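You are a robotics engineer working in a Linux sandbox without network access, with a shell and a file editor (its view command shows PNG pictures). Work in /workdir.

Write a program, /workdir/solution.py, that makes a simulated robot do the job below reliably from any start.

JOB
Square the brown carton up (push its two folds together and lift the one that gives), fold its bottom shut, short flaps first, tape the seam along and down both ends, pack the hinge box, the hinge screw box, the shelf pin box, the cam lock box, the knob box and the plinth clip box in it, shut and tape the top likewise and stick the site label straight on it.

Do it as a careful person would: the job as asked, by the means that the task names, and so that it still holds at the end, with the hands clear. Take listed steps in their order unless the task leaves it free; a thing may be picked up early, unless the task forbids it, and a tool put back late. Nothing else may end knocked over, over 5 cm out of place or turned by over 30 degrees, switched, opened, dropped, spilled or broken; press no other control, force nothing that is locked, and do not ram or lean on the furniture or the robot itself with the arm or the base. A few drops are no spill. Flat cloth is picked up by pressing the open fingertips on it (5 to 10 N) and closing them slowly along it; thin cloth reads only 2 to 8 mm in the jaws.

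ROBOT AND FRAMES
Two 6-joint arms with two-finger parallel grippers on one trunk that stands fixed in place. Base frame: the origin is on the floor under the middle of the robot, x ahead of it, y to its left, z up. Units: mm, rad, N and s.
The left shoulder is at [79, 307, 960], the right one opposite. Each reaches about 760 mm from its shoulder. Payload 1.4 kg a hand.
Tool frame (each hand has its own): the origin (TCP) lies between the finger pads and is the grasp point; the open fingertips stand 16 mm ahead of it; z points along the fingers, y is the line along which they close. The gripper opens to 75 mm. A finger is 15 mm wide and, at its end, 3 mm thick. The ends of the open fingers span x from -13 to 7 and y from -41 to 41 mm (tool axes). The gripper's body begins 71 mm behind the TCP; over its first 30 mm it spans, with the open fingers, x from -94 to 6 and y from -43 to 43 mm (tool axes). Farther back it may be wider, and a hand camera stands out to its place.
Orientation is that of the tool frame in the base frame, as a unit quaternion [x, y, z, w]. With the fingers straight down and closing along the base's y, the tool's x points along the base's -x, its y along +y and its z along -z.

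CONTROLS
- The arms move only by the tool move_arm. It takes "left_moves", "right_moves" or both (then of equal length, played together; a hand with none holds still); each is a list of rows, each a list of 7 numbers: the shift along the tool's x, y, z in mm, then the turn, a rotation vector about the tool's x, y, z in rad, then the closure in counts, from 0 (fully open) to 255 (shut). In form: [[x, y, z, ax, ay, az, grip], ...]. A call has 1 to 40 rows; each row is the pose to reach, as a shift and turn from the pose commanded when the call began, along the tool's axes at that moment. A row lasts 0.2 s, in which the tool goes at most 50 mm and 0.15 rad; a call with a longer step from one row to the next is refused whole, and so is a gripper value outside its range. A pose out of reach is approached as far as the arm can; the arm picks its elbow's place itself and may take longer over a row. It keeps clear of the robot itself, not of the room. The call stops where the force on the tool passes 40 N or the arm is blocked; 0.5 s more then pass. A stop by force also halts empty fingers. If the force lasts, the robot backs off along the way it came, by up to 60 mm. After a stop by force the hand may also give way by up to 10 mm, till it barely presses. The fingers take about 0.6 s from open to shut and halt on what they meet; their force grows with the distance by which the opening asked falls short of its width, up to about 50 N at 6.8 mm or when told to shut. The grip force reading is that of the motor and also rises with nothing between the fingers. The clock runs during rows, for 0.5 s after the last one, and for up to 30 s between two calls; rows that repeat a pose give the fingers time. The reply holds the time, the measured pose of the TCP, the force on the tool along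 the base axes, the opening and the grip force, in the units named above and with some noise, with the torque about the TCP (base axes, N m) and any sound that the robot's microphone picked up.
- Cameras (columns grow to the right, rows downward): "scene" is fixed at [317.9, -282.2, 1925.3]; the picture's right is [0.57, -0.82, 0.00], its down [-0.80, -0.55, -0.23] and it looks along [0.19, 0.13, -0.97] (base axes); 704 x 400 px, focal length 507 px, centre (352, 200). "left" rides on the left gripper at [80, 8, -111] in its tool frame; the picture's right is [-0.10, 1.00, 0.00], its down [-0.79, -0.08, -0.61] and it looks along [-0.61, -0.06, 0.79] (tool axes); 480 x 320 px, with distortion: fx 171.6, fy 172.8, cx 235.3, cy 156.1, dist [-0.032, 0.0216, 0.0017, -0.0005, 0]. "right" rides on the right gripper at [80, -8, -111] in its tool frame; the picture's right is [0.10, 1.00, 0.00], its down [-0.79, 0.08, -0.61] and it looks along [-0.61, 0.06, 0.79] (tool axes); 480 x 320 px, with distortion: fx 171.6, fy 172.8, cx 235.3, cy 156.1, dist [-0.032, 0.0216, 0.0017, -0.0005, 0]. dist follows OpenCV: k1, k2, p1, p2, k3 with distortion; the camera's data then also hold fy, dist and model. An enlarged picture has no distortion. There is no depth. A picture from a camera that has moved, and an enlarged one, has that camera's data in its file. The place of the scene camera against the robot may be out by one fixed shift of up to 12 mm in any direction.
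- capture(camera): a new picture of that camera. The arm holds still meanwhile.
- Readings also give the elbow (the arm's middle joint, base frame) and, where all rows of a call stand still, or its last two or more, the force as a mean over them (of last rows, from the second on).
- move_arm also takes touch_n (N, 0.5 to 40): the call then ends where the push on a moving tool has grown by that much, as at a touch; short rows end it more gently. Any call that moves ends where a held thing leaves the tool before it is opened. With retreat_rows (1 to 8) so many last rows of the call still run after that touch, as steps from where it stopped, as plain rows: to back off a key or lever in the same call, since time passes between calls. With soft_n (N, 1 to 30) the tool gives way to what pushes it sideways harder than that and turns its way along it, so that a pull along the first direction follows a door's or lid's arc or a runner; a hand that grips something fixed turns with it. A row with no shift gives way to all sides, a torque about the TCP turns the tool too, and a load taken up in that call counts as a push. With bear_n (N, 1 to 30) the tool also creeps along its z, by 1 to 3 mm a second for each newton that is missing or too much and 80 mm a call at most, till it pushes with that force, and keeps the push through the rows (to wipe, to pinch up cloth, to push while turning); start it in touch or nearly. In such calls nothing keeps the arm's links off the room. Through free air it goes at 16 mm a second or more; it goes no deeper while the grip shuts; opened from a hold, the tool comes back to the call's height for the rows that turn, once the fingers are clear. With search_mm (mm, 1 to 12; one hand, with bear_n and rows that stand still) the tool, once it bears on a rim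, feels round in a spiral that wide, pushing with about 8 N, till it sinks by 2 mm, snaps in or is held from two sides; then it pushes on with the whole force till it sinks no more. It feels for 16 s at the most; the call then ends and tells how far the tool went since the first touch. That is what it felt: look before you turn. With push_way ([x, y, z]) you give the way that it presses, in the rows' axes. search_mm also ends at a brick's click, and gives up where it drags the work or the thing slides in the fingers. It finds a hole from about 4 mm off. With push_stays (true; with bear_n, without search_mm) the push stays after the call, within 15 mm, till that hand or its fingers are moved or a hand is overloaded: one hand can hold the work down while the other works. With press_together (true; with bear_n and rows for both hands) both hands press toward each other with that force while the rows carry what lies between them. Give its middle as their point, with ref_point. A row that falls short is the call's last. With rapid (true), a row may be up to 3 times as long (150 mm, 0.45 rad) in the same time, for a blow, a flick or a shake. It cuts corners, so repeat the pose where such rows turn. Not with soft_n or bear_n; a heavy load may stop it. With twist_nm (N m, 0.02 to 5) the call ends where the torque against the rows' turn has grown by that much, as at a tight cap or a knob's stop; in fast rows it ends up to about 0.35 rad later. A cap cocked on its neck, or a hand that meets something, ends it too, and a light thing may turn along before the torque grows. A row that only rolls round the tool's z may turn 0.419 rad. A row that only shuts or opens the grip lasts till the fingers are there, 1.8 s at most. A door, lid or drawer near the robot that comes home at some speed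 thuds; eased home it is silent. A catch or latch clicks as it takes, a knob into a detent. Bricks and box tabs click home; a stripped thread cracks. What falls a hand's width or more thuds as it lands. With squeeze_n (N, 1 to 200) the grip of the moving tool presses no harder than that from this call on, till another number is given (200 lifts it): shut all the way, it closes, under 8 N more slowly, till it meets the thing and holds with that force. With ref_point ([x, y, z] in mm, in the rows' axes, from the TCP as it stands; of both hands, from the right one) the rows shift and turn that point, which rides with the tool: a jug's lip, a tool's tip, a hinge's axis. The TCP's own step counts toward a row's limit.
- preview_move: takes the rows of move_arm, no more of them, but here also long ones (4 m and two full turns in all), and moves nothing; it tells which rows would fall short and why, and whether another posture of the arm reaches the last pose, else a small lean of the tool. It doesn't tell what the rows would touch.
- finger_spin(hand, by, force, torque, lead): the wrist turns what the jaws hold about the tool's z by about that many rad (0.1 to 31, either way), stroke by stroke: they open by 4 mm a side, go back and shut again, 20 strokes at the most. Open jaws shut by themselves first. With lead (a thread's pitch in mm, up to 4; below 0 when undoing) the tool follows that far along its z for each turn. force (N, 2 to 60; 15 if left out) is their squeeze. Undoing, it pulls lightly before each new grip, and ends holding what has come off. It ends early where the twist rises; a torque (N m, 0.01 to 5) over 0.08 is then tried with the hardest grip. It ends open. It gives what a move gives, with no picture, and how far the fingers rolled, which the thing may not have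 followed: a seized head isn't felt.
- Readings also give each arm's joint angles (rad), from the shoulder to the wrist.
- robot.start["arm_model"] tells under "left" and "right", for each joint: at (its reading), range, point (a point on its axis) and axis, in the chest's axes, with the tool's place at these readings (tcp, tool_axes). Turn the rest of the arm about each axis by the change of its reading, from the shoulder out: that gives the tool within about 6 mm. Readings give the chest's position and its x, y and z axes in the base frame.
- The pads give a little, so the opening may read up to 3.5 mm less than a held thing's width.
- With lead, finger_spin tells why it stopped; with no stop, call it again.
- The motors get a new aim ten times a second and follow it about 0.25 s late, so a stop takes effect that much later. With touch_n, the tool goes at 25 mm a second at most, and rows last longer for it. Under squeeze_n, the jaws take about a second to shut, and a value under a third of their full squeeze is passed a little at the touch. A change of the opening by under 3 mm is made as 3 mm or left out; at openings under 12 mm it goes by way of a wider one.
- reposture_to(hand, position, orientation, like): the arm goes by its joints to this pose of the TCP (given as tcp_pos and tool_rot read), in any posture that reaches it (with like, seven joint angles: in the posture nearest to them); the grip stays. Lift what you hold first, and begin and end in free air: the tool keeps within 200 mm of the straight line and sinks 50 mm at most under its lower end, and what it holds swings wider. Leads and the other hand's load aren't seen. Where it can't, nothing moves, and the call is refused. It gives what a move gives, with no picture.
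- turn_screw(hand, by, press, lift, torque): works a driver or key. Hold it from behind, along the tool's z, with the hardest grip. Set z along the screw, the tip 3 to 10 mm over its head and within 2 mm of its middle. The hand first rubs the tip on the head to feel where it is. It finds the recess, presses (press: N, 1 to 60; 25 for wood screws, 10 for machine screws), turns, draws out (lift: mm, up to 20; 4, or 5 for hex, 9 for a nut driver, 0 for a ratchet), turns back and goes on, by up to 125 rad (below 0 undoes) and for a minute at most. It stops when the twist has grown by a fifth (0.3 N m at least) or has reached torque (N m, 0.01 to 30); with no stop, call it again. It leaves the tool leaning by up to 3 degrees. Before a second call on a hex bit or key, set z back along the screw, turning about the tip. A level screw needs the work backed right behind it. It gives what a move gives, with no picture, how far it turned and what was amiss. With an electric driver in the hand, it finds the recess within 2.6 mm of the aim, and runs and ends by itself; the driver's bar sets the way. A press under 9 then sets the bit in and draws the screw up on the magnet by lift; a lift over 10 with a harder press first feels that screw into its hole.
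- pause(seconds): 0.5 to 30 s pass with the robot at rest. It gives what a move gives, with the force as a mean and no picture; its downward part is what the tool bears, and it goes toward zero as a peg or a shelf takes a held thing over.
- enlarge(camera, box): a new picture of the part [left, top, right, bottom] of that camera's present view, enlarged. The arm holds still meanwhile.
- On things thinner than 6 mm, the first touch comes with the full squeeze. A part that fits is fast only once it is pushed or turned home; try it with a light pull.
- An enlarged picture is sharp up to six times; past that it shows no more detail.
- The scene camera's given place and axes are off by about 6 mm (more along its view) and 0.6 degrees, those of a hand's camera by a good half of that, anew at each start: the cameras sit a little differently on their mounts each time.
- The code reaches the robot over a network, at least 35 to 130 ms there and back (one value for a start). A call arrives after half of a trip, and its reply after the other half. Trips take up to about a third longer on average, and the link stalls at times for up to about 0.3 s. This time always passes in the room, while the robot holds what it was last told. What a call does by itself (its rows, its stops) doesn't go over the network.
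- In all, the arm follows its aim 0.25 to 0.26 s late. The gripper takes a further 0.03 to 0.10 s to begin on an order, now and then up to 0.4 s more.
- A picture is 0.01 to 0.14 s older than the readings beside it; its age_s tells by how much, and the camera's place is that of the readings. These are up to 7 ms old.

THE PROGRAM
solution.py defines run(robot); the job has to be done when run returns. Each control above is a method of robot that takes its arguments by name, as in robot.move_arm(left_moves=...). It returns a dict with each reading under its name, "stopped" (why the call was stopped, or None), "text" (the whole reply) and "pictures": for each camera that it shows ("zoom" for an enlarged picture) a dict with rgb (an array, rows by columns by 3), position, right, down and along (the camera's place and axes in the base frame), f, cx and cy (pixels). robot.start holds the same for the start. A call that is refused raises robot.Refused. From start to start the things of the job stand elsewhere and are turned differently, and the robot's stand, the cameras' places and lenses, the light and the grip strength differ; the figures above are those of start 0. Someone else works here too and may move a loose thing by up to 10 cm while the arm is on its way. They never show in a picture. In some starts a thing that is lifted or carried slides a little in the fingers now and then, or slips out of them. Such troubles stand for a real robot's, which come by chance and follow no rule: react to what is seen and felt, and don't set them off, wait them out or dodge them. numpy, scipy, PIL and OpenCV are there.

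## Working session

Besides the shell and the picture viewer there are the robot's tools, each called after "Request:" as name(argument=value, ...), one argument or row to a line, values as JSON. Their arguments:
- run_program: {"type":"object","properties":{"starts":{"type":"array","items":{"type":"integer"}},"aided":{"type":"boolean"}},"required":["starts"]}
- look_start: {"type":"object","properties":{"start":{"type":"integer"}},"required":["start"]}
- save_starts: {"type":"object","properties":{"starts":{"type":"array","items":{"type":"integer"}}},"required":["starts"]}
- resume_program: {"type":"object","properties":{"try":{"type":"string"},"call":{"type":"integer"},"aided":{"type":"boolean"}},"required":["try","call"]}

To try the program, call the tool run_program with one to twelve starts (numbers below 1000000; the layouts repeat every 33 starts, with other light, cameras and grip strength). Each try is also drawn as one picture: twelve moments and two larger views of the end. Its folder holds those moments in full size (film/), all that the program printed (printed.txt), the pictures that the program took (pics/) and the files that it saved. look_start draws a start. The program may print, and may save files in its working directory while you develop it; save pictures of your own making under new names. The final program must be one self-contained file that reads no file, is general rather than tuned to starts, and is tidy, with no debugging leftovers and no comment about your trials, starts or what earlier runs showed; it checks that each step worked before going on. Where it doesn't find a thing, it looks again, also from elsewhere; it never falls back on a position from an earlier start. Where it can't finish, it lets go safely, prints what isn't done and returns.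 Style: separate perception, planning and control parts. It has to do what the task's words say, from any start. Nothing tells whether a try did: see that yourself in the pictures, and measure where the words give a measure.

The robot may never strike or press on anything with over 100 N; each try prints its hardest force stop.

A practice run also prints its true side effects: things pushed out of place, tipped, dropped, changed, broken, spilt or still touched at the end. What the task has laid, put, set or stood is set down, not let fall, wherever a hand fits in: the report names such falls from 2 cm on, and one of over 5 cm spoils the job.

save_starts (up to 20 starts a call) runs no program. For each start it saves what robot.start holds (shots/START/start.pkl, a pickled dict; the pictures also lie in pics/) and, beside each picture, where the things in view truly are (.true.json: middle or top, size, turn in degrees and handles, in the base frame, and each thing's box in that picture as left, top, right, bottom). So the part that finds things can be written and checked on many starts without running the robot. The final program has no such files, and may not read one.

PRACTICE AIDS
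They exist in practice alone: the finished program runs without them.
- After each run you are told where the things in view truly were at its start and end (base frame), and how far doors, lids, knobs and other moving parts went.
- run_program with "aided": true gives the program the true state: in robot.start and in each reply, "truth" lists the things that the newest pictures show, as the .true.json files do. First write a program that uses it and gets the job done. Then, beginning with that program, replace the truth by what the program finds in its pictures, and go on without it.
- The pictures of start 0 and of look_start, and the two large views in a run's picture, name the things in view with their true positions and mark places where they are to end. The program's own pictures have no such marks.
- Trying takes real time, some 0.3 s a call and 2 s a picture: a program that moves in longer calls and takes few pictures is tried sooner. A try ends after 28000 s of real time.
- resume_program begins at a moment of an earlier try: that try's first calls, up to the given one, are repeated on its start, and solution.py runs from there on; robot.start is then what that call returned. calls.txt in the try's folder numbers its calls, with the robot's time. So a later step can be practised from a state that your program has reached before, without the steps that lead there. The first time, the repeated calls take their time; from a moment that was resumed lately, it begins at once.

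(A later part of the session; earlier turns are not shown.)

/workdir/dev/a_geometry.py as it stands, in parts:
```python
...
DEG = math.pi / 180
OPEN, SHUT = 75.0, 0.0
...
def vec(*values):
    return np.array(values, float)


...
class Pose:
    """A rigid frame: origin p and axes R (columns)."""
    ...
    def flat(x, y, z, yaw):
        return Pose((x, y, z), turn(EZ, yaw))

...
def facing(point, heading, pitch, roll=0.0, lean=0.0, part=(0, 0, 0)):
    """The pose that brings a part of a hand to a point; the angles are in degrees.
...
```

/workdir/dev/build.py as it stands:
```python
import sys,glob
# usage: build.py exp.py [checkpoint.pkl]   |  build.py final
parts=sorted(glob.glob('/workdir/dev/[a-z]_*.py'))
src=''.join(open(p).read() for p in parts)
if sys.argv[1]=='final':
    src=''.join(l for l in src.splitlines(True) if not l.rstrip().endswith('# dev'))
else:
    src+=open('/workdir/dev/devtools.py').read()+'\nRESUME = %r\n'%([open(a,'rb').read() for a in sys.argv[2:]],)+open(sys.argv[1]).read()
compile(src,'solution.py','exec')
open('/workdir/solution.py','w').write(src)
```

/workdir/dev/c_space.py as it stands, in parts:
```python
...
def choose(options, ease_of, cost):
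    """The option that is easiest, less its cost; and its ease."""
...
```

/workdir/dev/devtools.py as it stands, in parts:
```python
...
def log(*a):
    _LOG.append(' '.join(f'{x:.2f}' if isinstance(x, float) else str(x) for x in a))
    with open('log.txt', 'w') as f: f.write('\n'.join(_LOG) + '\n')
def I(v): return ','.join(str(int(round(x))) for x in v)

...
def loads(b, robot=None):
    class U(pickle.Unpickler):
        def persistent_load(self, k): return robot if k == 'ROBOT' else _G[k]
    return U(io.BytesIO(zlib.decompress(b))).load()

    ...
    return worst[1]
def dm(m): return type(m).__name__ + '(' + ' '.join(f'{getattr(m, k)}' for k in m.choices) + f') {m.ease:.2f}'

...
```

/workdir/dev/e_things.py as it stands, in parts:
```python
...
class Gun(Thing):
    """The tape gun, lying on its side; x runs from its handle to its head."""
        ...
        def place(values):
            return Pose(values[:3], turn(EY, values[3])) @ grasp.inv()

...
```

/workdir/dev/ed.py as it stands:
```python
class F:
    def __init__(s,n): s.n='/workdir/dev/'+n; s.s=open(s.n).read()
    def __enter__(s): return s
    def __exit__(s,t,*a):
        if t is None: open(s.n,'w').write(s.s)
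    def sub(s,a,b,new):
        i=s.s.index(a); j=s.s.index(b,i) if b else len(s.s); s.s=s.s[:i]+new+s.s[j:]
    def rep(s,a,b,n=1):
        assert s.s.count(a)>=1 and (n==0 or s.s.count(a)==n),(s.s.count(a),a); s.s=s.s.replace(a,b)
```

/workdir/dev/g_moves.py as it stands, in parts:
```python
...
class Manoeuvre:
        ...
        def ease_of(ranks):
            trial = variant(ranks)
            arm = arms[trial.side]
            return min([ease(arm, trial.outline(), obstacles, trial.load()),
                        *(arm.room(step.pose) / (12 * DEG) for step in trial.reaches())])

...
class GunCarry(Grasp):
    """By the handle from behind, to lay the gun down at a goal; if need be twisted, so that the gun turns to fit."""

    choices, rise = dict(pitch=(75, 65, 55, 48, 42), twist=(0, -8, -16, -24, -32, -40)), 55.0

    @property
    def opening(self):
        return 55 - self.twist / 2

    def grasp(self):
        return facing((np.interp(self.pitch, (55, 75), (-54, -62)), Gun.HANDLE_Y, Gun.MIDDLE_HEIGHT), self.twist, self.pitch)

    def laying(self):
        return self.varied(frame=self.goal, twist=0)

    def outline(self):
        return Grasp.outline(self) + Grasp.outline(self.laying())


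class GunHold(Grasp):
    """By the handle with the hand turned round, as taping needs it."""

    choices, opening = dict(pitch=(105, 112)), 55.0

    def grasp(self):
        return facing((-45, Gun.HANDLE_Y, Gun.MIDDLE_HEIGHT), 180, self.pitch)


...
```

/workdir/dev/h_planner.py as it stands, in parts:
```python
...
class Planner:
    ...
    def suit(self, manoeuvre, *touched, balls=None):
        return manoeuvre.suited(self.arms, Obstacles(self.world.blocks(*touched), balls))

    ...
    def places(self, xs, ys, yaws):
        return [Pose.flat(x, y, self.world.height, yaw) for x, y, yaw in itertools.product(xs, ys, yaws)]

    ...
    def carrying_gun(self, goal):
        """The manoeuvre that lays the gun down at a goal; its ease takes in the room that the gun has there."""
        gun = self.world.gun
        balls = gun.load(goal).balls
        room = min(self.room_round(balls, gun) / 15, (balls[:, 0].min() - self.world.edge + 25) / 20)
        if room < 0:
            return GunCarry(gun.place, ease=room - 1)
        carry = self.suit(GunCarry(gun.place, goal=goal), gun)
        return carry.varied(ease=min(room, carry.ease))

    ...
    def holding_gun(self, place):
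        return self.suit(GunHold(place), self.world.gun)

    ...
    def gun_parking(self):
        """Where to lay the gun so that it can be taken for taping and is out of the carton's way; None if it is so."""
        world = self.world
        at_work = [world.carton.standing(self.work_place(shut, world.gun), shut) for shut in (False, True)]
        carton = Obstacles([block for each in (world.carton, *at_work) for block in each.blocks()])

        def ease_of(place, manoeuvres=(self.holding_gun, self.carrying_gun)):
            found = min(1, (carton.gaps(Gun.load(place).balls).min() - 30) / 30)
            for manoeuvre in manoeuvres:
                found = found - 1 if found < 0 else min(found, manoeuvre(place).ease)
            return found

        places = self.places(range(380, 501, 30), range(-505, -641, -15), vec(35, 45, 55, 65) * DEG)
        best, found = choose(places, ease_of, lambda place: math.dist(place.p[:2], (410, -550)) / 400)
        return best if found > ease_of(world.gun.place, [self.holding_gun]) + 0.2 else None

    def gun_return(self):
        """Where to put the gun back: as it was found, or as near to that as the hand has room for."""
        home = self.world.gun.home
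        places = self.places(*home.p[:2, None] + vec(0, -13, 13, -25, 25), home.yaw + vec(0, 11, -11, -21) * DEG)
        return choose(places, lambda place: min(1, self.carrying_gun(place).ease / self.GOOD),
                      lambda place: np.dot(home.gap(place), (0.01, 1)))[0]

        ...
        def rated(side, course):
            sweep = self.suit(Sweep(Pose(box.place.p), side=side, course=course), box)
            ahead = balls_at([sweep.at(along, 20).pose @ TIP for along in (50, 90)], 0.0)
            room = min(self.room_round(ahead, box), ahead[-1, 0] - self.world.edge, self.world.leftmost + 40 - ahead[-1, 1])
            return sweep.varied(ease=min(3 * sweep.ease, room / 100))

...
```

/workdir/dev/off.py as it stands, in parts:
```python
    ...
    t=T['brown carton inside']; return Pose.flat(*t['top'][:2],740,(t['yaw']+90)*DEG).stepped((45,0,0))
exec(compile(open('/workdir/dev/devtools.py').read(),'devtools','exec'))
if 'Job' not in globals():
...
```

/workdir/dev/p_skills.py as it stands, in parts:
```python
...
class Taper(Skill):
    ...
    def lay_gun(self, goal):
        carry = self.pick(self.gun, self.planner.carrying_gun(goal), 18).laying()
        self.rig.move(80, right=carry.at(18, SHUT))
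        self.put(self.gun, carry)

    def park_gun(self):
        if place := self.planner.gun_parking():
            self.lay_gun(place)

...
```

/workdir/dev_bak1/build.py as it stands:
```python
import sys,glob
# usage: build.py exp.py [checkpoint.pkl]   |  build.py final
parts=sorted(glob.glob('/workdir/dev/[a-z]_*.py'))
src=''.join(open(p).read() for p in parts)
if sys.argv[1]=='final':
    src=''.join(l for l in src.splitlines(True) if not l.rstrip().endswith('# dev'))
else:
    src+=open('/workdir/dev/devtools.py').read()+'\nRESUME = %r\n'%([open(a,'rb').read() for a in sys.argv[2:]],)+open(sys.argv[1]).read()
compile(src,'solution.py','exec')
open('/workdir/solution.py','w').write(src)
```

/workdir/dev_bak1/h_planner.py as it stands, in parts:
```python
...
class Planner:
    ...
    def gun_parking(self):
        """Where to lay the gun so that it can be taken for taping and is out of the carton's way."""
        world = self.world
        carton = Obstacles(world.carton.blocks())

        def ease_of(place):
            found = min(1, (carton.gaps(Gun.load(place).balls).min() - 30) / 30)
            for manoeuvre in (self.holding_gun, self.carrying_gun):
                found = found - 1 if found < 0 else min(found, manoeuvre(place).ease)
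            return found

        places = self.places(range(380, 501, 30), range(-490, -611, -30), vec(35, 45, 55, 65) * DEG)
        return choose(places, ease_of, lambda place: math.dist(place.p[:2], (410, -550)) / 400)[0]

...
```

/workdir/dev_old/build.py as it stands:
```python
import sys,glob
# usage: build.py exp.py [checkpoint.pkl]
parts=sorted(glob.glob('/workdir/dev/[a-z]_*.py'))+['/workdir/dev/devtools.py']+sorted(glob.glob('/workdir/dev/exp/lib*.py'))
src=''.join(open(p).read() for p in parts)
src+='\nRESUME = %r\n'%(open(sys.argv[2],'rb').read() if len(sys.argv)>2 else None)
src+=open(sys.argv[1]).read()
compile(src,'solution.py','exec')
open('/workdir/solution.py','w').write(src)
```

```bash
cd /workdir; export OMP_NUM_THREADS=1; cat > /tmp/e.py <<'E'
exec(open('/workdir/dev/ed.py').read())
with F('g_moves.py') as f:
    f.rep('return 55 - self.twist / 2','return 55 + abs(self.twist) / 2')
    f.rep('''class GunHold(Grasp):''','''class GunTurn(GunCarry):
    """The same from over the roll, for a gun whose handle points away from the robot."""

    choices = dict(pitch=(85, 75, 65, 55), along=(-85, -115), twist=(0, 16, 32, -16))

    def grasp(self):
        return facing((self.along, Gun.HANDLE_Y, Gun.MIDDLE_HEIGHT), 180 + self.twist, self.pitch)


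class GunHold(Grasp):''')
with F('h_planner.py') as f:
    f.rep('''        carry = self.suit(GunCarry(gun.place, goal=goal), gun)
''','''        if gun.place not in self.rated:
            self.rated[gun.place] = self.suit(GunCarry(gun.place, goal=gun.place), gun).ease
        kind = GunCarry if self.rated[gun.place] > 0.05 or gun.place.yaw < 40 * DEG else GunTurn
        carry = self.suit(kind(gun.place, goal=goal), gun)
''')
    f.rep("range(-505, -641, -15), vec(35, 45, 55, 65) * DEG)","range(-505, -641, -15), vec(35, 45, 55, 65) * DEG)")
with F('devtools.py') as f:
    f.rep("f'{getattr(m, k)}'","f'{getattr(m, k, None)}'")
E
python3 /tmp/e.py; sed -n '/^class Pose/,/^def /p' dev/a_geometry.py | head -30; cat > /tmp/a.py <<'E'
exec(open('/workdir/dev/off.py').read())
n,job=loads(open('/workdir/runs/081_start0/cp_09.pkl','rb').read()); P=job.planner; w=job.world
for x,y,yaw in [(496,-622,98),(576,-666,48),(440,-670,120),(510,-670,70),(580,-610,100),(510,-560,90),(450,-620,160),(560,-600,65)][int(sys.argv[1])::2]:
    w.gun.place=Pose.flat(x,y,w.height,yaw*DEG); t=time.time()
    g=P.gun_parking(); print(x,y,yaw,g and (I(g.p[:2]),round(g.yaw/DEG),dm(P.carrying_gun(g)),dm(P.holding_gun(g))),round(time.time()-t))
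E
(timeout 550 python3 /tmp/a.py 0 > /tmp/o0 & timeout 550 python3 /tmp/a.py 1 > /tmp/o1; wait); cat /tmp/o0 /tmp/o1
```

```text
class Pose:
    """A rigid frame: origin p and axes R (columns)."""

    def __init__(self, p=(0, 0, 0), R=np.eye(3)):
        self.p = np.array(p, float)
        self.R = np.array(R, float)

    @staticmethod
    def flat(x, y, z, yaw):
        return Pose((x, y, z), turn(EZ, yaw))

    @staticmethod
    def aimed(p, z, x):
        """Frame at p with the given z axis and its x axis as near to x as may be."""
        z = unit(z)
        x = unit(np.asarray(x, float) - z * np.dot(x, z))
        return Pose(p, np.column_stack([x, np.cross(z, x), z]))

    def __matmul__(self, thing):
        if isinstance(thing, Pose):
            return Pose(self.p + self.R @ thing.p, self.R @ thing.R)
        return np.asarray(thing, float) @ self.R.T + self.p

    def inv(self):
        return Pose(-self.R.T @ self.p, self.R.T)

    def moved(self, shift):
        """Shifted along the axes of the parent frame."""
        return Pose(self.p + np.asarray(shift, float), self.R)

496 -622 98 ('410,-595', 55, 'GunTurn(55 -85 32) 0.81', 'GunHold(105) 0.87') 2
440 -670 120 ('440,-595', 45, 'GunTurn(55 -85 16) 0.92', 'GunHold(105) 1.00') 1
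580 -610 100 ('410,-565', 45, 'GunCarry(None None) -1.03', 'GunHold(105) 1.00') 1
450 -620 160 ('440,-595', 45, 'GunTurn(55 -85 0) 1.00', 'GunHold(105) 1.00') 1
576 -666 48 ('410,-565', 45, 'GunCarry(None None) -1.03', 'GunHold(105) 1.00') 1
510 -670 70 ('410,-565', 45, 'GunCarry(None None) -1.03', 'GunHold(105) 1.00') 1
510 -560 90 ('440,-595', 45, 'GunTurn(55 -85 16) 1.00', 'GunHold(105) 1.00') 1
560 -600 65 ('410,-565', 45, 'GunCarry(None None) -1.03', 'GunHold(105) 1.00') 1
```

```bash
cd /workdir; export OMP_NUM_THREADS=1; cat > /tmp/e.py <<'E'
exec(open('/workdir/dev/ed.py').read())
with F('g_moves.py') as f:
    f.rep('return 55 + abs(self.twist) / 2','return min(OPEN, 55 + abs(self.twist) / 2)')
    f.rep("twist=(0, -8, -16, -24, -32, -40))","twist=(0, -8, -16, -24, -32, -40, -52))")
    f.rep("pitch=(85, 75, 65, 55), along=(-85, -115), twist=(0, 16, 32, -16))","pitch=(85, 75, 65, 55, 47), along=(-85, -115), twist=(0, 16, 32, -16, 48))")
with F('h_planner.py') as f:
    f.sub('''        places = self.places(range(380, 501, 30)''','''    def gun_return''','''        def off_course(place):
            return math.dist(place.p[:2], (410, -550)) / 400

        yaws = vec(35, 45, 55, 65) * DEG
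        best, found = choose(self.places(range(380, 501, 30), range(-505, -641, -15), yaws), ease_of, off_course)
        if found < 0:
            yaws = world.gun.place.yaw + vec(0, -25, 25, -50, 50) * DEG
            best, found = choose(self.places((400, 440, 480), (-560, -600, -640), yaws),
                                 lambda place: ease_of(place, [self.carrying_gun]), off_course)
        return best if found > max(0, ease_of(world.gun.place, [self.holding_gun]) + 0.2) else None

''')
    f.rep('''        """Where to lay the gun so that it can be taken for taping and is out of the carton's way; None if it is so."""''',
'''        """Where to lay the gun so that it can be taken for taping and is out of the carton's way.

        If it can't be brought there in one go, a place on the way; None if it is as well off where it is.
        """''')
with F('p_skills.py') as f:
    f.rep('''        if place := self.planner.gun_parking():
            self.lay_gun(place)''','''        for _ in range(3):
            if place := self.planner.gun_parking():
                self.lay_gun(place)
            if not place or self.planner.holding_gun(self.gun.place).ease > 0.3:
                return''')
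E
python3 /tmp/e.py; cat > /tmp/a.py <<'E'
exec(open('/workdir/dev/off.py').read())
n,job=loads(open('/workdir/runs/081_start0/cp_09.pkl','rb').read()); P=job.planner; w=job.world
for x,y,yaw in [(576,-666,48),(510,-670,70),(580,-610,100),(560,-600,65),(580,-610,60),(580,-550,110),(520,-680,50),(560,-660,80)][int(sys.argv[1])::2]:
    w.gun.place=Pose.flat(x,y,w.height,yaw*DEG); t=time.time(); o=[]
    for k in range(3):
        g=P.gun_parking(); o.append(g and (I(g.p[:2]),round(g.yaw/DEG),dm(P.carrying_gun(g)),round(P.holding_gun(g).ease,1)))
        if not g or P.holding_gun(g).ease>.3: break
        w.gun.place=g
    print(x,y,yaw,o,round(time.time()-t))
E
(timeout 550 python3 /tmp/a.py 0 > /tmp/o0 & timeout 550 python3 /tmp/a.py 1 > /tmp/o1; wait); cat /tmp/o0 /tmp/o1; cd dev; python3 build.py exp/b.py ../runs/081_start0/cp_09.pkl ../runs/081_start12/cp_09.pkl
```

```text
576 -666 48 [None] 2
580 -610 100 [None] 2
580 -610 60 [('410,-580', 55, 'GunTurn(47 -85 48) 0.47', 1.0)] 2
520 -680 50 [('440,-595', 45, 'GunTurn(47 -85 48) 1.00', 1.0)] 1
510 -670 70 [('440,-595', 45, 'GunTurn(47 -85 48) 1.00', 1.0)] 1
560 -600 65 [('440,-595', 45, 'GunTurn(47 -85 48) 1.00', 1.0)] 1
580 -550 110 [('410,-580', 55, 'GunTurn(47 -85 48) 0.53', 1.0)] 2
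560 -660 80 [None] 2
```

Request:
resume_program(
  try="081_start0",
  call=171,
  aided=true,
)

```text
start 0: the program ran to its end; ended at 432 s after 114 calls; force stops 0; side effects: none; picture: runs/084_start0/film.png
truly, at the start (base frame, mm): hinge box middle [407.0, 112.0, 758.0], turned -112.0 degrees; brown carton inside top [500.0, -270.0, 828.0], turned -90.0 degrees; hinge screw box middle [386.0, -28.0, 756.0], turned 164.0 degrees; shelf pin box middle [461.0, -96.0, 754.0], turned -159.0 degrees; cam lock box middle [628.0, 78.0, 757.0], turned -86.0 degrees; knob box middle [531.0, 67.0, 759.0], turned -2.0 degrees; plinth clip box middle [542.0, -88.0, 757.0], turned -89.0 degrees; site label middle [665.0, -25.0, 815.0], turned -90.0 degrees; brown carton left bottom flap middle [455.0, -235.0, 749.0], turned to 0.0 degrees (shut 90.0, open 0.0); brown carton front bottom flap middle [451.0, -270.0, 742.0], turned to 0.0 degrees (shut 90.0, open 0.0); brown carton left wall middle [545.0, -235.0, 749.0], turned to 2.0 degrees (shut 90.0, open 0.0); brown carton back bottom flap middle [451.0, -440.0, 752.0], turned to 0.0 degrees (shut 90.0, open 0.0); brown carton back wall middle [545.0, -440.0, 752.0], turned to 178.0 degrees (shut 90.0, open 0.0); brown carton left top flap middle [635.0, -235.0, 749.0], turned to 0.0 degrees (shut 90.0, open 0.0); brown carton front top flap middle [639.0, -270.0, 742.0], turned to 0.0 degrees (shut 90.0, open 0.0)
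truly, at the end (base frame, mm): brown carton middle [379.0, -327.0, 876.0], turned -67.0 degrees; hinge box middle [407.0, 112.0, 758.0], turned -112.0 degrees; brown carton inside top [459.0, -294.0, 921.0], turned -67.0 degrees; hinge screw box middle [386.0, -28.0, 756.0], turned 164.0 degrees; shelf pin box middle [460.0, -93.0, 754.0], turned -158.0 degrees; knob box middle [531.0, 67.0, 759.0], turned -2.0 degrees; plinth clip box middle [542.0, -88.0, 757.0], turned -89.0 degrees; site label middle [665.0, -25.0, 815.0], turned -90.0 degrees; red tape gun middle [442.0, -608.0, 769.0], turned 46.0 degrees; brown carton left bottom flap middle [429.0, -221.0, 922.0], turned to 91.4 degrees (shut 90.0, open 0.0); brown carton back bottom flap middle [500.0, -277.0, 927.0], turned to 90.4 degrees (shut 90.0, open 0.0); brown carton left wall middle [413.0, -181.0, 876.0], turned to 90.0 degrees (shut 90.0, open 0.0); brown carton back wall middle [540.0, -260.0, 876.0], turned to 90.0 degrees (shut 90.0, open 0.0); brown carton front bottom flap middle [419.0, -310.0, 927.0], turned to 90.3 degrees (shut 90.0, open 0.0); brown carton left top flap middle [413.0, -181.0, 787.0], turned to 0.0 degrees (shut 90.0, open 0.0); brown carton back top flap middle [539.0, -260.0, 783.0], turned to 0.4 degrees (shut 90.0, open 0.0)
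truly, parts that move: brown carton left bottom flap turns from 90 (shut) to 0 (open) degrees: 0 at the start, 0 to 164.5 on the way, 91.4 at the end; brown carton front bottom flap turns from 90 (shut) to 0 (open) degrees: 0 at the start, -1.5 to 90.4 on the way, 90.3 at the end; brown carton left wall turns from 90 (shut) to 0 (open) degrees: 2 at the start, 2 to 135 on the way, 90 at the end; brown carton back bottom flap turns from 90 (shut) to 0 (open) degrees: 0 at the start, -1.5 to 90.4 on the way, 90.4 at the end; brown carton back wall turns from 90 (shut) to 0 (open) degrees: 178 at the start, 45 to 178 on the way, 90 at the end; brown carton left top flap turns from 90 (shut) to 0 (open) degrees: 0 at the start, 0 to 0 on the way, 0 at the end; brown carton front top flap turns from 90 (shut) to 0 (open) degrees: 0 at the start, -0.1 to 2.2 on the way, 0.2 at the end; brown carton back top flap turns from 90 (shut) to 0 (open) degrees: 0 at the start, 0 to 2.1 on the way, 0.4 at the end
Trying again, since stopped in row 5 (right hand): the held thing left the tool; the commanded pose is now the measured one.
The carton is packed, taped and labelled.
```

```bash
cd /workdir/dev; grep -E "plan|TROUBLE|saw tape" ../runs/084_start0/log.txt | cut -c1-120; cp -r /workdir/dev /workdir/dev_bak2; python3 build.py exp/a.py; cat > l2.sh <<'E'
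#!/bin/bash
# troubles of the runs of one batch
for d in /workdir/runs/$1_start*; do echo "-- $(basename $d): $(grep checkpoint $d/log.txt | tail -1 | cut -d' ' -f3,6)"; awk '/checkpoint/{s=$3} /TROUBLE|GAVE|Not done|label [-0-9]|force on the tool|blocked|out of reach|thud/{print s, substr($0,1,170)}' $d/log.txt; done
E
chmod +x l2.sh
```

```text
plan Clasp(78 90 -68) 1.00 NearFlap(1) 1.00
plan GunHold(105) 1.00
[202]  saw tape gun by srl [0.52, 0.82] at 440,-595/46 moved 0,0/0.3
TROUBLE 207 stopped in row 5 (right hand): the held thing left the tool; the commanded pose is now the measured one
[213]  saw tape gun by srl [0.01, 0.11, np.float64(1.8)] at 456,-570/73 moved 5,-1/3.2
[216]  saw tape gun by srl [0.43, 0.76] at 435,-658/66 moved -16,-89/-3.1
plan GunTurn(55 -85 16) 1.00
[221]  saw tape gun by srl [0.32, 0.69] at 435,-657/66 moved 0,1/-0.8
[230]  saw tape gun by srl [0.46, 0.75] at 445,-597/46 moved 5,-2/1.0
plan GunHold(105) 0.97
[234]  saw tape gun by srl [0.52, 0.79] at 445,-598/46 moved -1,-1/-0.1
plan Stroke() 1.00
plan Stroke() 1.00 Steady(-112 8) 1.00
[285]  saw tape gun by sr [0.51, 0.8] at 444,-599/47 moved 0,-1/1.2
```

Request:
run_program(
  starts=[12,13,15,16,17,18,19,35],
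  aided=true,
)

```text
start 12: the program ran to its end; ended at 1020 s after 635 calls; force stops 0; side effects: none; picture: runs/085_start12/film.png
truly, at the start (base frame, mm): brown carton middle [507.0, -183.0, 742.0], turned -64.0 degrees; hinge box middle [573.0, 121.0, 758.0], turned 58.0 degrees; brown carton inside top [467.0, -203.0, 828.0], turned -64.0 degrees; hinge screw box middle [445.0, 152.0, 756.0], turned 109.0 degrees; shelf pin box middle [409.0, 41.0, 754.0], turned -112.0 degrees; cam lock box middle [467.0, 262.0, 757.0], turned -78.0 degrees; knob box middle [531.0, 6.0, 759.0], turned 102.0 degrees; plinth clip box middle [650.0, 257.0, 757.0], turned 68.0 degrees; site label middle [727.0, -18.0, 815.0], turned -58.0 degrees; brown carton left bottom flap middle [411.0, -191.0, 749.0], turned to 0.0 degrees (shut 90.0, open 0.0); brown carton front bottom flap middle [423.0, -225.0, 742.0], turned to 0.0 degrees (shut 90.0, open 0.0); brown carton left wall middle [492.0, -152.0, 749.0], turned to 2.0 degrees (shut 90.0, open 0.0); brown carton left top flap middle [572.0, -112.0, 749.0], turned to 0.0 degrees (shut 90.0, open 0.0); brown carton front top flap middle [591.0, -142.0, 742.0], turned to 0.0 degrees (shut 90.0, open 0.0); brown carton back bottom flap middle [498.0, -377.0, 752.0], turned to 0.0 degrees (shut 90.0, open 0.0); brown carton back wall middle [582.0, -335.0, 752.0], turned to 178.0 degrees (shut 90.0, open 0.0)
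truly, at the end (base frame, mm): brown carton middle [529.0, -281.0, 792.0], turned -67.0 degrees; hinge box middle [447.0, -392.0, 765.0], turned 23.0 degrees; hinge screw box middle [510.0, -374.0, 763.0], turned 24.0 degrees; shelf pin box middle [421.0, -324.0, 757.0], turned -156.0 degrees; cam lock box middle [475.0, -304.0, 762.0], turned -156.0 degrees; knob box middle [422.0, -331.0, 797.0], turned 22.0 degrees; plinth clip box middle [477.0, -321.0, 797.0], turned 26.0 degrees; site label middle [407.0, -316.0, 845.0], turned 24.0 degrees; brown carton back wall middle [370.0, -351.0, 792.0], turned to 90.6 degrees (shut 90.0, open 0.0)
truly, parts that move: brown carton left bottom flap turns from 90 (shut) to 0 (open) degrees: 0 at the start, 0 to 164.8 on the way, 89.7 at the end; brown carton front bottom flap turns from 90 (shut) to 0 (open) degrees: 0 at the start, -1.5 to 90.3 on the way, 90 at the end; brown carton left wall turns from 90 (shut) to 0 (open) degrees: 2 at the start, 2 to 135 on the way, 89.4 at the end; brown carton left top flap turns from 90 (shut) to 0 (open) degrees: 0 at the start, -1.2 to 162.2 on the way, 89.9 at the end; brown carton front top flap turns from 90 (shut) to 0 (open) degrees: 0 at the start, -2.7 to 90.3 on the way, 90.2 at the end; brown carton back bottom flap turns from 90 (shut) to 0 (open) degrees: 0 at the start, -4.1 to 90.3 on the way, 90 at the end; brown carton back wall turns from 90 (shut) to 0 (open) degrees: 178 at the start, 45 to 178 on the way, 90.6 at the end; brown carton back top flap turns from 90 (shut) to 0 (open) degrees: 0 at the start, -0.1 to 90.3 on the way, 90.2 at the end
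The carton is packed, taped and labelled.

start 13: the program ran to its end; ended at 1097 s after 666 calls; force stops 0; side effects: none; picture: runs/085_start13/film.png
truly, at the start (base frame, mm): brown carton middle [395.0, -220.0, 742.0], turned -90.0 degrees; hinge box middle [438.0, 201.0, 758.0], turned 6.0 degrees; brown carton inside top [350.0, -220.0, 828.0], turned -90.0 degrees; hinge screw box middle [255.0, 36.0, 756.0], turned -116.0 degrees; shelf pin box middle [282.0, -38.0, 754.0], turned -89.0 degrees; cam lock box middle [386.0, 72.0, 757.0], turned 141.0 degrees; knob box middle [291.0, 173.0, 759.0], turned -16.0 degrees; plinth clip box middle [392.0, -38.0, 757.0], turned -89.0 degrees; site label middle [515.0, 25.0, 815.0], turned -90.0 degrees; brown carton left bottom flap middle [305.0, -185.0, 749.0], turned to 0.0 degrees (shut 90.0, open 0.0); brown carton front bottom flap middle [301.0, -220.0, 742.0], turned to 0.0 degrees (shut 90.0, open 0.0); brown carton left wall middle [395.0, -185.0, 749.0], turned to 2.0 degrees (shut 90.0, open 0.0); brown carton back bottom flap middle [301.0, -390.0, 752.0], turned to 0.0 degrees (shut 90.0, open 0.0); brown carton back wall middle [395.0, -390.0, 752.0], turned to 178.0 degrees (shut 90.0, open 0.0); brown carton left top flap middle [485.0, -185.0, 749.0], turned to 0.0 degrees (shut 90.0, open 0.0); brown carton front top flap middle [489.0, -220.0, 742.0], turned to 0.0 degrees (shut 90.0, open 0.0)
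truly, at the end (base frame, mm): brown carton middle [558.0, -268.0, 792.0], turned -65.0 degrees; hinge box middle [479.0, -379.0, 765.0], turned -156.0 degrees; brown carton inside top [479.0, -304.0, 748.0], turned -65.0 degrees; hinge screw box middle [541.0, -358.0, 763.0], turned 24.0 degrees; shelf pin box middle [449.0, -311.0, 757.0], turned -155.0 degrees; cam lock box middle [503.0, -291.0, 762.0], turned 27.0 degrees; knob box middle [453.0, -317.0, 797.0], turned -156.0 degrees; plinth clip box middle [509.0, -308.0, 797.0], turned -153.0 degrees; site label middle [442.0, -327.0, 845.0], turned -155.0 degrees
truly, parts that move: brown carton left bottom flap turns from 90 (shut) to 0 (open) degrees: 0 at the start, 0 to 153.5 on the way, 89.7 at the end; brown carton front bottom flap turns from 90 (shut) to 0 (open) degrees: 0 at the start, -2.2 to 90.3 on the way, 90 at the end; brown carton left wall turns from 90 (shut) to 0 (open) degrees: 2 at the start, 2 to 135 on the way, 90.5 at the end; brown carton back bottom flap turns from 90 (shut) to 0 (open) degrees: 0 at the start, -4.3 to 90.3 on the way, 90 at the end; brown carton back wall turns from 90 (shut) to 0 (open) degrees: 178 at the start, 45 to 178 on the way, 89.5 at the end; brown carton left top flap turns from 90 (shut) to 0 (open) degrees: 0 at the start, -1.4 to 153.8 on the way, 89.9 at the end; brown carton front top flap turns from 90 (shut) to 0 (open) degrees: 0 at the start, -9.7 to 90.3 on the way, 90.2 at the end; brown carton back top flap turns from 90 (shut) to 0 (open) degrees: 0 at the start, -0.1 to 90.3 on the way, 90.2 at the end
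Trying again, since stopped in row 5 (right hand): the held thing left the tool; the commanded pose is now the measured one.
The carton is packed, taped and labelled.

start 15: the program ran to its end; ended at 1043 s after 675 calls; force stops 0; side effects: none; picture: runs/085_start15/film.png
truly, at the start (base frame, mm): brown carton middle [445.0, -120.0, 742.0], turned -90.0 degrees; hinge box middle [309.0, 264.0, 758.0], turned 123.0 degrees; brown carton inside top [400.0, -120.0, 828.0], turned -90.0 degrees; hinge screw box middle [440.0, 311.0, 756.0], turned 75.0 degrees; shelf pin box middle [317.0, 40.0, 754.0], turned -16.0 degrees; cam lock box middle [345.0, 163.0, 757.0], turned -34.0 degrees; knob box middle [442.0, 141.0, 759.0], turned -92.0 degrees; plinth clip box middle [455.0, 44.0, 757.0], turned -126.0 degrees; site label middle [565.0, 125.0, 815.0], turned -90.0 degrees; brown carton left bottom flap middle [355.0, -85.0, 749.0], turned to 0.0 degrees (shut 90.0, open 0.0); brown carton front bottom flap middle [351.0, -120.0, 742.0], turned to 0.0 degrees (shut 90.0, open 0.0); brown carton left wall middle [445.0, -85.0, 749.0], turned to 2.0 degrees (shut 90.0, open 0.0); brown carton back bottom flap middle [351.0, -290.0, 752.0], turned to 0.0 degrees (shut 90.0, open 0.0); brown carton back wall middle [445.0, -290.0, 752.0], turned to 178.0 degrees (shut 90.0, open 0.0); brown carton left top flap middle [535.0, -85.0, 749.0], turned to 0.0 degrees (shut 90.0, open 0.0); label feeder middle [591.0, 125.0, 777.0], turned -90.0 degrees
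truly, at the end (base frame, mm): brown carton middle [584.0, -255.0, 792.0], turned -66.0 degrees; hinge box middle [502.0, -365.0, 765.0], turned 24.0 degrees; brown carton inside top [504.0, -290.0, 748.0], turned -66.0 degrees; hinge screw box middle [566.0, -349.0, 763.0], turned 24.0 degrees; shelf pin box middle [475.0, -297.0, 757.0], turned -157.0 degrees; cam lock box middle [528.0, -277.0, 762.0], turned -155.0 degrees; knob box middle [479.0, -306.0, 798.0], turned -156.0 degrees; plinth clip box middle [535.0, -294.0, 797.0], turned -155.0 degrees; site label middle [471.0, -299.0, 845.0], turned -156.0 degrees
truly, parts that move: brown carton left bottom flap turns from 90 (shut) to 0 (open) degrees: 0 at the start, 0 to 153 on the way, 89.7 at the end; brown carton front bottom flap turns from 90 (shut) to 0 (open) degrees: 0 at the start, -1.5 to 90.3 on the way, 90 at the end; brown carton left wall turns from 90 (shut) to 0 (open) degrees: 2 at the start, 2 to 135 on the way, 90.5 at the end; brown carton back bottom flap turns from 90 (shut) to 0 (open) degrees: 0 at the start, -3.3 to 90.3 on the way, 90 at the end; brown carton back wall turns from 90 (shut) to 0 (open) degrees: 178 at the start, 45 to 178 on the way, 89.5 at the end; brown carton left top flap turns from 90 (shut) to 0 (open) degrees: 0 at the start, -1.5 to 151.8 on the way, 89.9 at the end; brown carton front top flap turns from 90 (shut) to 0 (open) degrees: 0 at the start, -10 to 90.3 on the way, 90.2 at the end; brown carton back top flap turns from 90 (shut) to 0 (open) degrees: 0 at the start, -0.7 to 90.3 on the way, 90.2 at the end
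Trying again, since the fingers did not close on the knob box as they should.
The carton is packed, taped and labelled.

start 16: the program ran to its end; ended at 1041 s after 627 calls; force stops 0; side effects: none; picture: runs/085_start16/film.png
truly, at the start (base frame, mm): brown carton middle [506.0, -263.0, 742.0], turned -71.0 degrees; hinge box middle [368.0, 70.0, 758.0], turned -89.0 degrees; brown carton inside top [464.0, -277.0, 828.0], turned -71.0 degrees; hinge screw box middle [667.0, 41.0, 756.0], turned -113.0 degrees; shelf pin box middle [409.0, 185.0, 754.0], turned 67.0 degrees; cam lock box middle [520.0, 141.0, 757.0], turned -74.0 degrees; knob box middle [460.0, -74.0, 759.0], turned 67.0 degrees; plinth clip box middle [342.0, -32.0, 757.0], turned -31.0 degrees; site label middle [672.0, -73.0, 815.0], turned -95.0 degrees; brown carton left bottom flap middle [409.0, -258.0, 749.0], turned to 0.0 degrees (shut 90.0, open 0.0); brown carton front bottom flap middle [417.0, -293.0, 742.0], turned to 0.0 degrees (shut 90.0, open 0.0); brown carton left wall middle [495.0, -229.0, 749.0], turned to 2.0 degrees (shut 90.0, open 0.0); brown carton left top flap middle [580.0, -201.0, 749.0], turned to 0.0 degrees (shut 90.0, open 0.0); brown carton front top flap middle [595.0, -233.0, 742.0], turned to 0.0 degrees (shut 90.0, open 0.0); brown carton back bottom flap middle [471.0, -454.0, 752.0], turned to 0.0 degrees (shut 90.0, open 0.0); brown carton back wall middle [560.0, -424.0, 752.0], turned to 178.0 degrees (shut 90.0, open 0.0)
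truly, at the end (base frame, mm): brown carton middle [565.0, -300.0, 792.0], turned -67.0 degrees; hinge box middle [486.0, -411.0, 765.0], turned -157.0 degrees; brown carton inside top [485.0, -334.0, 748.0], turned -67.0 degrees; hinge screw box middle [548.0, -391.0, 763.0], turned -157.0 degrees; shelf pin box middle [456.0, -341.0, 759.0], turned 26.0 degrees; cam lock box middle [513.0, -323.0, 762.0], turned -156.0 degrees; knob box middle [461.0, -355.0, 799.0], turned 23.0 degrees; plinth clip box middle [516.0, -340.0, 797.0], turned -157.0 degrees; site label middle [444.0, -351.0, 845.0], turned -158.0 degrees
truly, parts that move: brown carton left bottom flap turns from 90 (shut) to 0 (open) degrees: 0 at the start, 0 to 160.6 on the way, 89.7 at the end; brown carton front bottom flap turns from 90 (shut) to 0 (open) degrees: 0 at the start, -1.9 to 90.3 on the way, 90 at the end; brown carton left wall turns from 90 (shut) to 0 (open) degrees: 2 at the start, 2 to 135 on the way, 90.2 at the end; brown carton left top flap turns from 90 (shut) to 0 (open) degrees: 0 at the start, -1.5 to 160.9 on the way, 89.9 at the end; brown carton front top flap turns from 90 (shut) to 0 (open) degrees: 0 at the start, -6.7 to 90.3 on the way, 90.2 at the end; brown carton back bottom flap turns from 90 (shut) to 0 (open) degrees: 0 at the start, -3.1 to 90.3 on the way, 90 at the end; brown carton back wall turns from 90 (shut) to 0 (open) degrees: 178 at the start, 45 to 178 on the way, 89.8 at the end; brown carton back top flap turns from 90 (shut) to 0 (open) degrees: 0 at the start, 0 to 90.3 on the way, 90.2 at the end
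The carton is packed, taped and labelled.

start 17: the program ran to its end; ended at 1180 s after 775 calls; force stops 0; side effects: none; picture: runs/085_start17/film.png
truly, at the start (base frame, mm): hinge box middle [295.0, 4.0, 758.0], turned -2.0 degrees; brown carton inside top [423.0, -253.0, 828.0], turned -98.0 degrees; hinge screw box middle [313.0, 170.0, 756.0], turned -57.0 degrees; shelf pin box middle [395.0, -95.0, 754.0], turned 96.0 degrees; cam lock box middle [392.0, 70.0, 757.0], turned -88.0 degrees; knob box middle [392.0, -9.0, 759.0], turned -92.0 degrees; plinth clip box middle [408.0, 165.0, 757.0], turned -151.0 degrees; site label middle [515.0, -25.0, 815.0], turned -90.0 degrees; brown carton left bottom flap middle [383.0, -212.0, 749.0], turned to 0.0 degrees (shut 90.0, open 0.0); brown carton front bottom flap middle [374.0, -246.0, 742.0], turned to 0.0 degrees (shut 90.0, open 0.0); brown carton left wall middle [472.0, -224.0, 749.0], turned to 2.0 degrees (shut 90.0, open 0.0); brown carton back bottom flap middle [351.0, -415.0, 752.0], turned to 0.0 degrees (shut 90.0, open 0.0); brown carton back wall middle [444.0, -427.0, 752.0], turned to 178.0 degrees (shut 90.0, open 0.0); brown carton left top flap middle [561.0, -237.0, 749.0], turned to 0.0 degrees (shut 90.0, open 0.0); brown carton front top flap middle [560.0, -272.0, 742.0], turned to 0.0 degrees (shut 90.0, open 0.0); label feeder middle [541.0, -25.0, 777.0], turned -90.0 degrees
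truly, at the end (base frame, mm): brown carton middle [525.0, -282.0, 792.0], turned -65.0 degrees; hinge box middle [446.0, -392.0, 765.0], turned -155.0 degrees; brown carton inside top [447.0, -318.0, 748.0], turned -65.0 degrees; hinge screw box middle [510.0, -376.0, 763.0], turned -154.0 degrees; shelf pin box middle [418.0, -325.0, 759.0], turned 27.0 degrees; cam lock box middle [472.0, -306.0, 762.0], turned -152.0 degrees; knob box middle [422.0, -334.0, 799.0], turned -155.0 degrees; plinth clip box middle [475.0, -322.0, 797.0], turned -153.0 degrees; site label middle [515.0, -25.0, 815.0], turned -90.0 degrees; brown carton back wall middle [368.0, -356.0, 792.0], turned to 90.5 degrees (shut 90.0, open 0.0)
truly, parts that move: brown carton left bottom flap turns from 90 (shut) to 0 (open) degrees: 0 at the start, 0 to 165 on the way, 89.7 at the end; brown carton front bottom flap turns from 90 (shut) to 0 (open) degrees: 0 at the start, -1.5 to 90.3 on the way, 90 at the end; brown carton left wall turns from 90 (shut) to 0 (open) degrees: 2 at the start, 2 to 135 on the way, 89.5 at the end; brown carton back bottom flap turns from 90 (shut) to 0 (open) degrees: 0 at the start, -2.5 to 90.4 on the way, 90 at the end; brown carton back wall turns from 90 (shut) to 0 (open) degrees: 178 at the start, 45 to 178 on the way, 90.5 at the end; brown carton left top flap turns from 90 (shut) to 0 (open) degrees: 0 at the start, -1.5 to 163.1 on the way, 90 at the end; brown carton front top flap turns from 90 (shut) to 0 (open) degrees: 0 at the start, -6.5 to 90.3 on the way, 90.2 at the end; brown carton back top flap turns from 90 (shut) to 0 (open) degrees: 0 at the start, -0.3 to 90.3 on the way, 90.2 at the end
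Trying again, since the strip of tape has a gap.
Trying again, since the strip of tape has a gap.
Trying again, since the strip of tape has a gap.
Stopped, since the strip of tape has a gap. Not done: tape the top, put the tape gun back, stick the label on, smooth the label down, take the hands away.

start 18: the program ran to its end; ended at 700 s after 455 calls; force stops 0; side effects: none; picture: runs/085_start18/film.png
truly, at the start (base frame, mm): brown carton middle [341.0, -184.0, 742.0], turned -97.0 degrees; hinge box middle [475.0, 243.0, 758.0], turned 13.0 degrees; brown carton inside top [297.0, -179.0, 828.0], turned -97.0 degrees; hinge screw box middle [308.0, 283.0, 756.0], turned -134.0 degrees; shelf pin box middle [281.0, 28.0, 754.0], turned -76.0 degrees; cam lock box middle [323.0, 178.0, 757.0], turned -85.0 degrees; knob box middle [421.0, 137.0, 759.0], turned -129.0 degrees; plinth clip box middle [428.0, -1.0, 757.0], turned 60.0 degrees; site label middle [550.0, 93.0, 815.0], turned -85.0 degrees; brown carton left wall middle [346.0, -149.0, 749.0], turned to 2.0 degrees (shut 90.0, open 0.0); brown carton front top flap middle [435.0, -196.0, 742.0], turned to 0.0 degrees (shut 90.0, open 0.0); brown carton left top flap middle [435.0, -161.0, 749.0], turned to 0.0 degrees (shut 90.0, open 0.0); brown carton back wall middle [320.0, -353.0, 752.0], turned to 178.0 degrees (shut 90.0, open 0.0); brown carton back top flap middle [413.0, -365.0, 752.0], turned to 0.0 degrees (shut 90.0, open 0.0); brown carton front bottom flap middle [248.0, -172.0, 742.0], turned to 0.0 degrees (shut 90.0, open 0.0); brown carton left bottom flap middle [257.0, -138.0, 749.0], turned to 0.0 degrees (shut 90.0, open 0.0)
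truly, at the end (base frame, mm): brown carton middle [361.0, -312.0, 876.0], turned -66.0 degrees; hinge box middle [475.0, 243.0, 758.0], turned 13.0 degrees; brown carton inside top [441.0, -277.0, 921.0], turned -66.0 degrees; hinge screw box middle [308.0, 283.0, 756.0], turned -134.0 degrees; shelf pin box middle [281.0, 28.0, 754.0], turned -76.0 degrees; cam lock box middle [323.0, 178.0, 757.0], turned -85.0 degrees; knob box middle [421.0, 137.0, 759.0], turned -129.0 degrees; plinth clip box middle [428.0, -1.0, 757.0], turned 60.0 degrees; site label middle [550.0, 93.0, 815.0], turned -85.0 degrees; brown carton front bottom flap middle [401.0, -295.0, 927.0], turned to 90.3 degrees (shut 90.0, open 0.0); brown carton front top flap middle [362.0, -311.0, 783.0], turned to 1.7 degrees (shut 90.0, open 0.0)
truly, parts that move: brown carton left wall turns from 90 (shut) to 0 (open) degrees: 2 at the start, 2 to 135 on the way, 89.2 at the end; brown carton front top flap turns from 90 (shut) to 0 (open) degrees: 0 at the start, 0 to 2.3 on the way, 1.7 at the end; brown carton left top flap turns from 90 (shut) to 0 (open) degrees: 0 at the start, 0 to 0 on the way, 0 at the end; brown carton back wall turns from 90 (shut) to 0 (open) degrees: 178 at the start, 45 to 178 on the way, 90.8 at the end; brown carton back top flap turns from 90 (shut) to 0 (open) degrees: 0 at the start, 0 to 2.8 on the way, 0.8 at the end; brown carton front bottom flap turns from 90 (shut) to 0 (open) degrees: 0 at the start, -2.4 to 90.4 on the way, 90.3 at the end; brown carton left bottom flap turns from 90 (shut) to 0 (open) degrees: 0 at the start, 0 to 157.1 on the way, 91.2 at the end; brown carton back bottom flap turns from 90 (shut) to 0 (open) degrees: 0 at the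 start, -8.3 to 90.4 on the way, 90.4 at the end
Trying again, since the strip of tape has a gap.
Trying again, since stopped in row 15 (right hand): the held thing left the tool; the commanded pose is now the measured one.
Trying again, since the tape gun is not to be seen.
Trying again, since the tape gun is not to be seen.
Trying again, since the tape gun is not to be seen.
Stopped, since the tape gun is not to be seen. Not done: tape the bottom, turn the carton over, pack the boxes, fold the top, tape the top, put the tape gun back, stick the label on, smooth the label down, take the hands away.

start 19: the program ran to its end; ended at 1055 s after 647 calls; force stops 0; side effects: none; picture: runs/085_start19/film.png
truly, at the start (base frame, mm): brown carton middle [471.0, -203.0, 742.0], turned -70.0 degrees; hinge box middle [372.0, 243.0, 758.0], turned 164.0 degrees; brown carton inside top [429.0, -218.0, 828.0], turned -70.0 degrees; hinge screw box middle [403.0, 86.0, 756.0], turned -88.0 degrees; shelf pin box middle [334.0, -41.0, 754.0], turned -96.0 degrees; cam lock box middle [506.0, 233.0, 757.0], turned -103.0 degrees; knob box middle [551.0, 89.0, 759.0], turned -97.0 degrees; plinth clip box middle [519.0, -8.0, 757.0], turned 110.0 degrees; site label middle [662.0, 26.0, 815.0], turned -67.0 degrees; brown carton left bottom flap middle [375.0, -201.0, 749.0], turned to 0.0 degrees (shut 90.0, open 0.0); brown carton front bottom flap middle [383.0, -235.0, 742.0], turned to 0.0 degrees (shut 90.0, open 0.0); brown carton left wall middle [459.0, -170.0, 749.0], turned to 2.0 degrees (shut 90.0, open 0.0); brown carton left top flap middle [543.0, -139.0, 749.0], turned to 0.0 degrees (shut 90.0, open 0.0); brown carton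 front top flap middle [559.0, -170.0, 742.0], turned to 0.0 degrees (shut 90.0, open 0.0); brown carton back bottom flap middle [442.0, -395.0, 752.0], turned to 0.0 degrees (shut 90.0, open 0.0); brown carton back wall middle [530.0, -362.0, 752.0], turned to 178.0 degrees (shut 90.0, open 0.0)
truly, at the end (base frame, mm): brown carton middle [552.0, -265.0, 792.0], turned -67.0 degrees; hinge box middle [470.0, -375.0, 765.0], turned 23.0 degrees; brown carton inside top [473.0, -299.0, 748.0], turned -67.0 degrees; hinge screw box middle [533.0, -357.0, 763.0], turned -157.0 degrees; shelf pin box middle [442.0, -300.0, 759.0], turned -155.0 degrees; cam lock box middle [501.0, -288.0, 762.0], turned -155.0 degrees; knob box middle [449.0, -318.0, 799.0], turned -157.0 degrees; plinth clip box middle [505.0, -305.0, 797.0], turned 23.0 degrees; site label middle [432.0, -318.0, 845.0], turned -157.0 degrees
truly, parts that move: brown carton left bottom flap turns from 90 (shut) to 0 (open) degrees: 0 at the start, 0 to 160.8 on the way, 89.7 at the end; brown carton front bottom flap turns from 90 (shut) to 0 (open) degrees: 0 at the start, -1.5 to 90.3 on the way, 90 at the end; brown carton left wall turns from 90 (shut) to 0 (open) degrees: 2 at the start, 2 to 135 on the way, 90.4 at the end; brown carton left top flap turns from 90 (shut) to 0 (open) degrees: 0 at the start, -1.5 to 160.9 on the way, 89.9 at the end; brown carton front top flap turns from 90 (shut) to 0 (open) degrees: 0 at the start, -7.7 to 90.3 on the way, 90.2 at the end; brown carton back bottom flap turns from 90 (shut) to 0 (open) degrees: 0 at the start, -1.7 to 90.3 on the way, 90 at the end; brown carton back wall turns from 90 (shut) to 0 (open) degrees: 178 at the start, 45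 to 178 on the way, 89.6 at the end; brown carton back top flap turns from 90 (shut) to 0 (open) degrees: 0 at the start, -0.1 to 90.3 on the way, 90.2 at the end
Trying again, since stopped in row 6 (right hand): the held thing left the tool; the commanded pose is now the measured one.
The carton is packed, taped and labelled.

start 35: the program ran to its end; ended at 996 s after 634 calls; force stops 0; side effects: none; picture: runs/085_start35/film.png
truly, at the start (base frame, mm): brown carton middle [481.0, -240.0, 742.0], turned -76.0 degrees; hinge box middle [548.0, 54.0, 758.0], turned -91.0 degrees; brown carton inside top [437.0, -250.0, 828.0], turned -76.0 degrees; hinge screw box middle [421.0, 53.0, 756.0], turned 4.0 degrees; shelf pin box middle [445.0, -51.0, 754.0], turned 4.0 degrees; cam lock box middle [676.0, 164.0, 757.0], turned 67.0 degrees; knob box middle [525.0, 242.0, 759.0], turned 78.0 degrees; plinth clip box middle [547.0, -47.0, 757.0], turned 71.0 degrees; site label middle [668.0, 19.0, 815.0], turned -98.0 degrees; brown carton left bottom flap middle [385.0, -227.0, 749.0], turned to 0.0 degrees (shut 90.0, open 0.0); brown carton front bottom flap middle [389.0, -262.0, 742.0], turned to 0.0 degrees (shut 90.0, open 0.0); brown carton left wall middle [472.0, -205.0, 749.0], turned to 2.0 degrees (shut 90.0, open 0.0); brown carton back bottom flap middle [429.0, -427.0, 752.0], turned to 0.0 degrees (shut 90.0, open 0.0); brown carton left top flap middle [560.0, -184.0, 749.0], turned to 0.0 degrees (shut 90.0, open 0.0); brown carton front top flap middle [572.0, -218.0, 742.0], turned to 0.0 degrees (shut 90.0, open 0.0); brown carton back wall middle [521.0, -405.0, 752.0], turned to 178.0 degrees (shut 90.0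, open 0.0)
truly, at the end (base frame, mm): brown carton middle [566.0, -287.0, 792.0], turned -67.0 degrees; hinge box middle [484.0, -396.0, 765.0], turned -158.0 degrees; brown carton inside top [486.0, -321.0, 748.0], turned -67.0 degrees; hinge screw box middle [548.0, -378.0, 763.0], turned -157.0 degrees; shelf pin box middle [456.0, -328.0, 759.0], turned -155.0 degrees; knob box middle [460.0, -337.0, 799.0], turned 22.0 degrees; plinth clip box middle [515.0, -324.0, 797.0], turned 23.0 degrees; site label middle [447.0, -339.0, 845.0], turned -157.0 degrees
truly, parts that move: brown carton left bottom flap turns from 90 (shut) to 0 (open) degrees: 0 at the start, 0 to 155.4 on the way, 89.7 at the end; brown carton front bottom flap turns from 90 (shut) to 0 (open) degrees: 0 at the start, -1.5 to 90.3 on the way, 90 at the end; brown carton left wall turns from 90 (shut) to 0 (open) degrees: 2 at the start, 2 to 135 on the way, 89.9 at the end; brown carton back bottom flap turns from 90 (shut) to 0 (open) degrees: 0 at the start, -2.2 to 90.3 on the way, 90 at the end; brown carton left top flap turns from 90 (shut) to 0 (open) degrees: 0 at the start, -1.7 to 163 on the way, 90 at the end; brown carton front top flap turns from 90 (shut) to 0 (open) degrees: 0 at the start, -4.7 to 90.3 on the way, 90.2 at the end; brown carton back wall turns from 90 (shut) to 0 (open) degrees: 178 at the start, 45 to 178 on the way, 90.1 at the end; brown carton back top flap turns from 90 (shut) to 0 (open) degrees: 0 at the start, -0.1 to 90.3 on the way, 90.2 at the end
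Trying again, since the fingers did not close on the plinth clip box as they should.
The carton is packed, taped and labelled.
```

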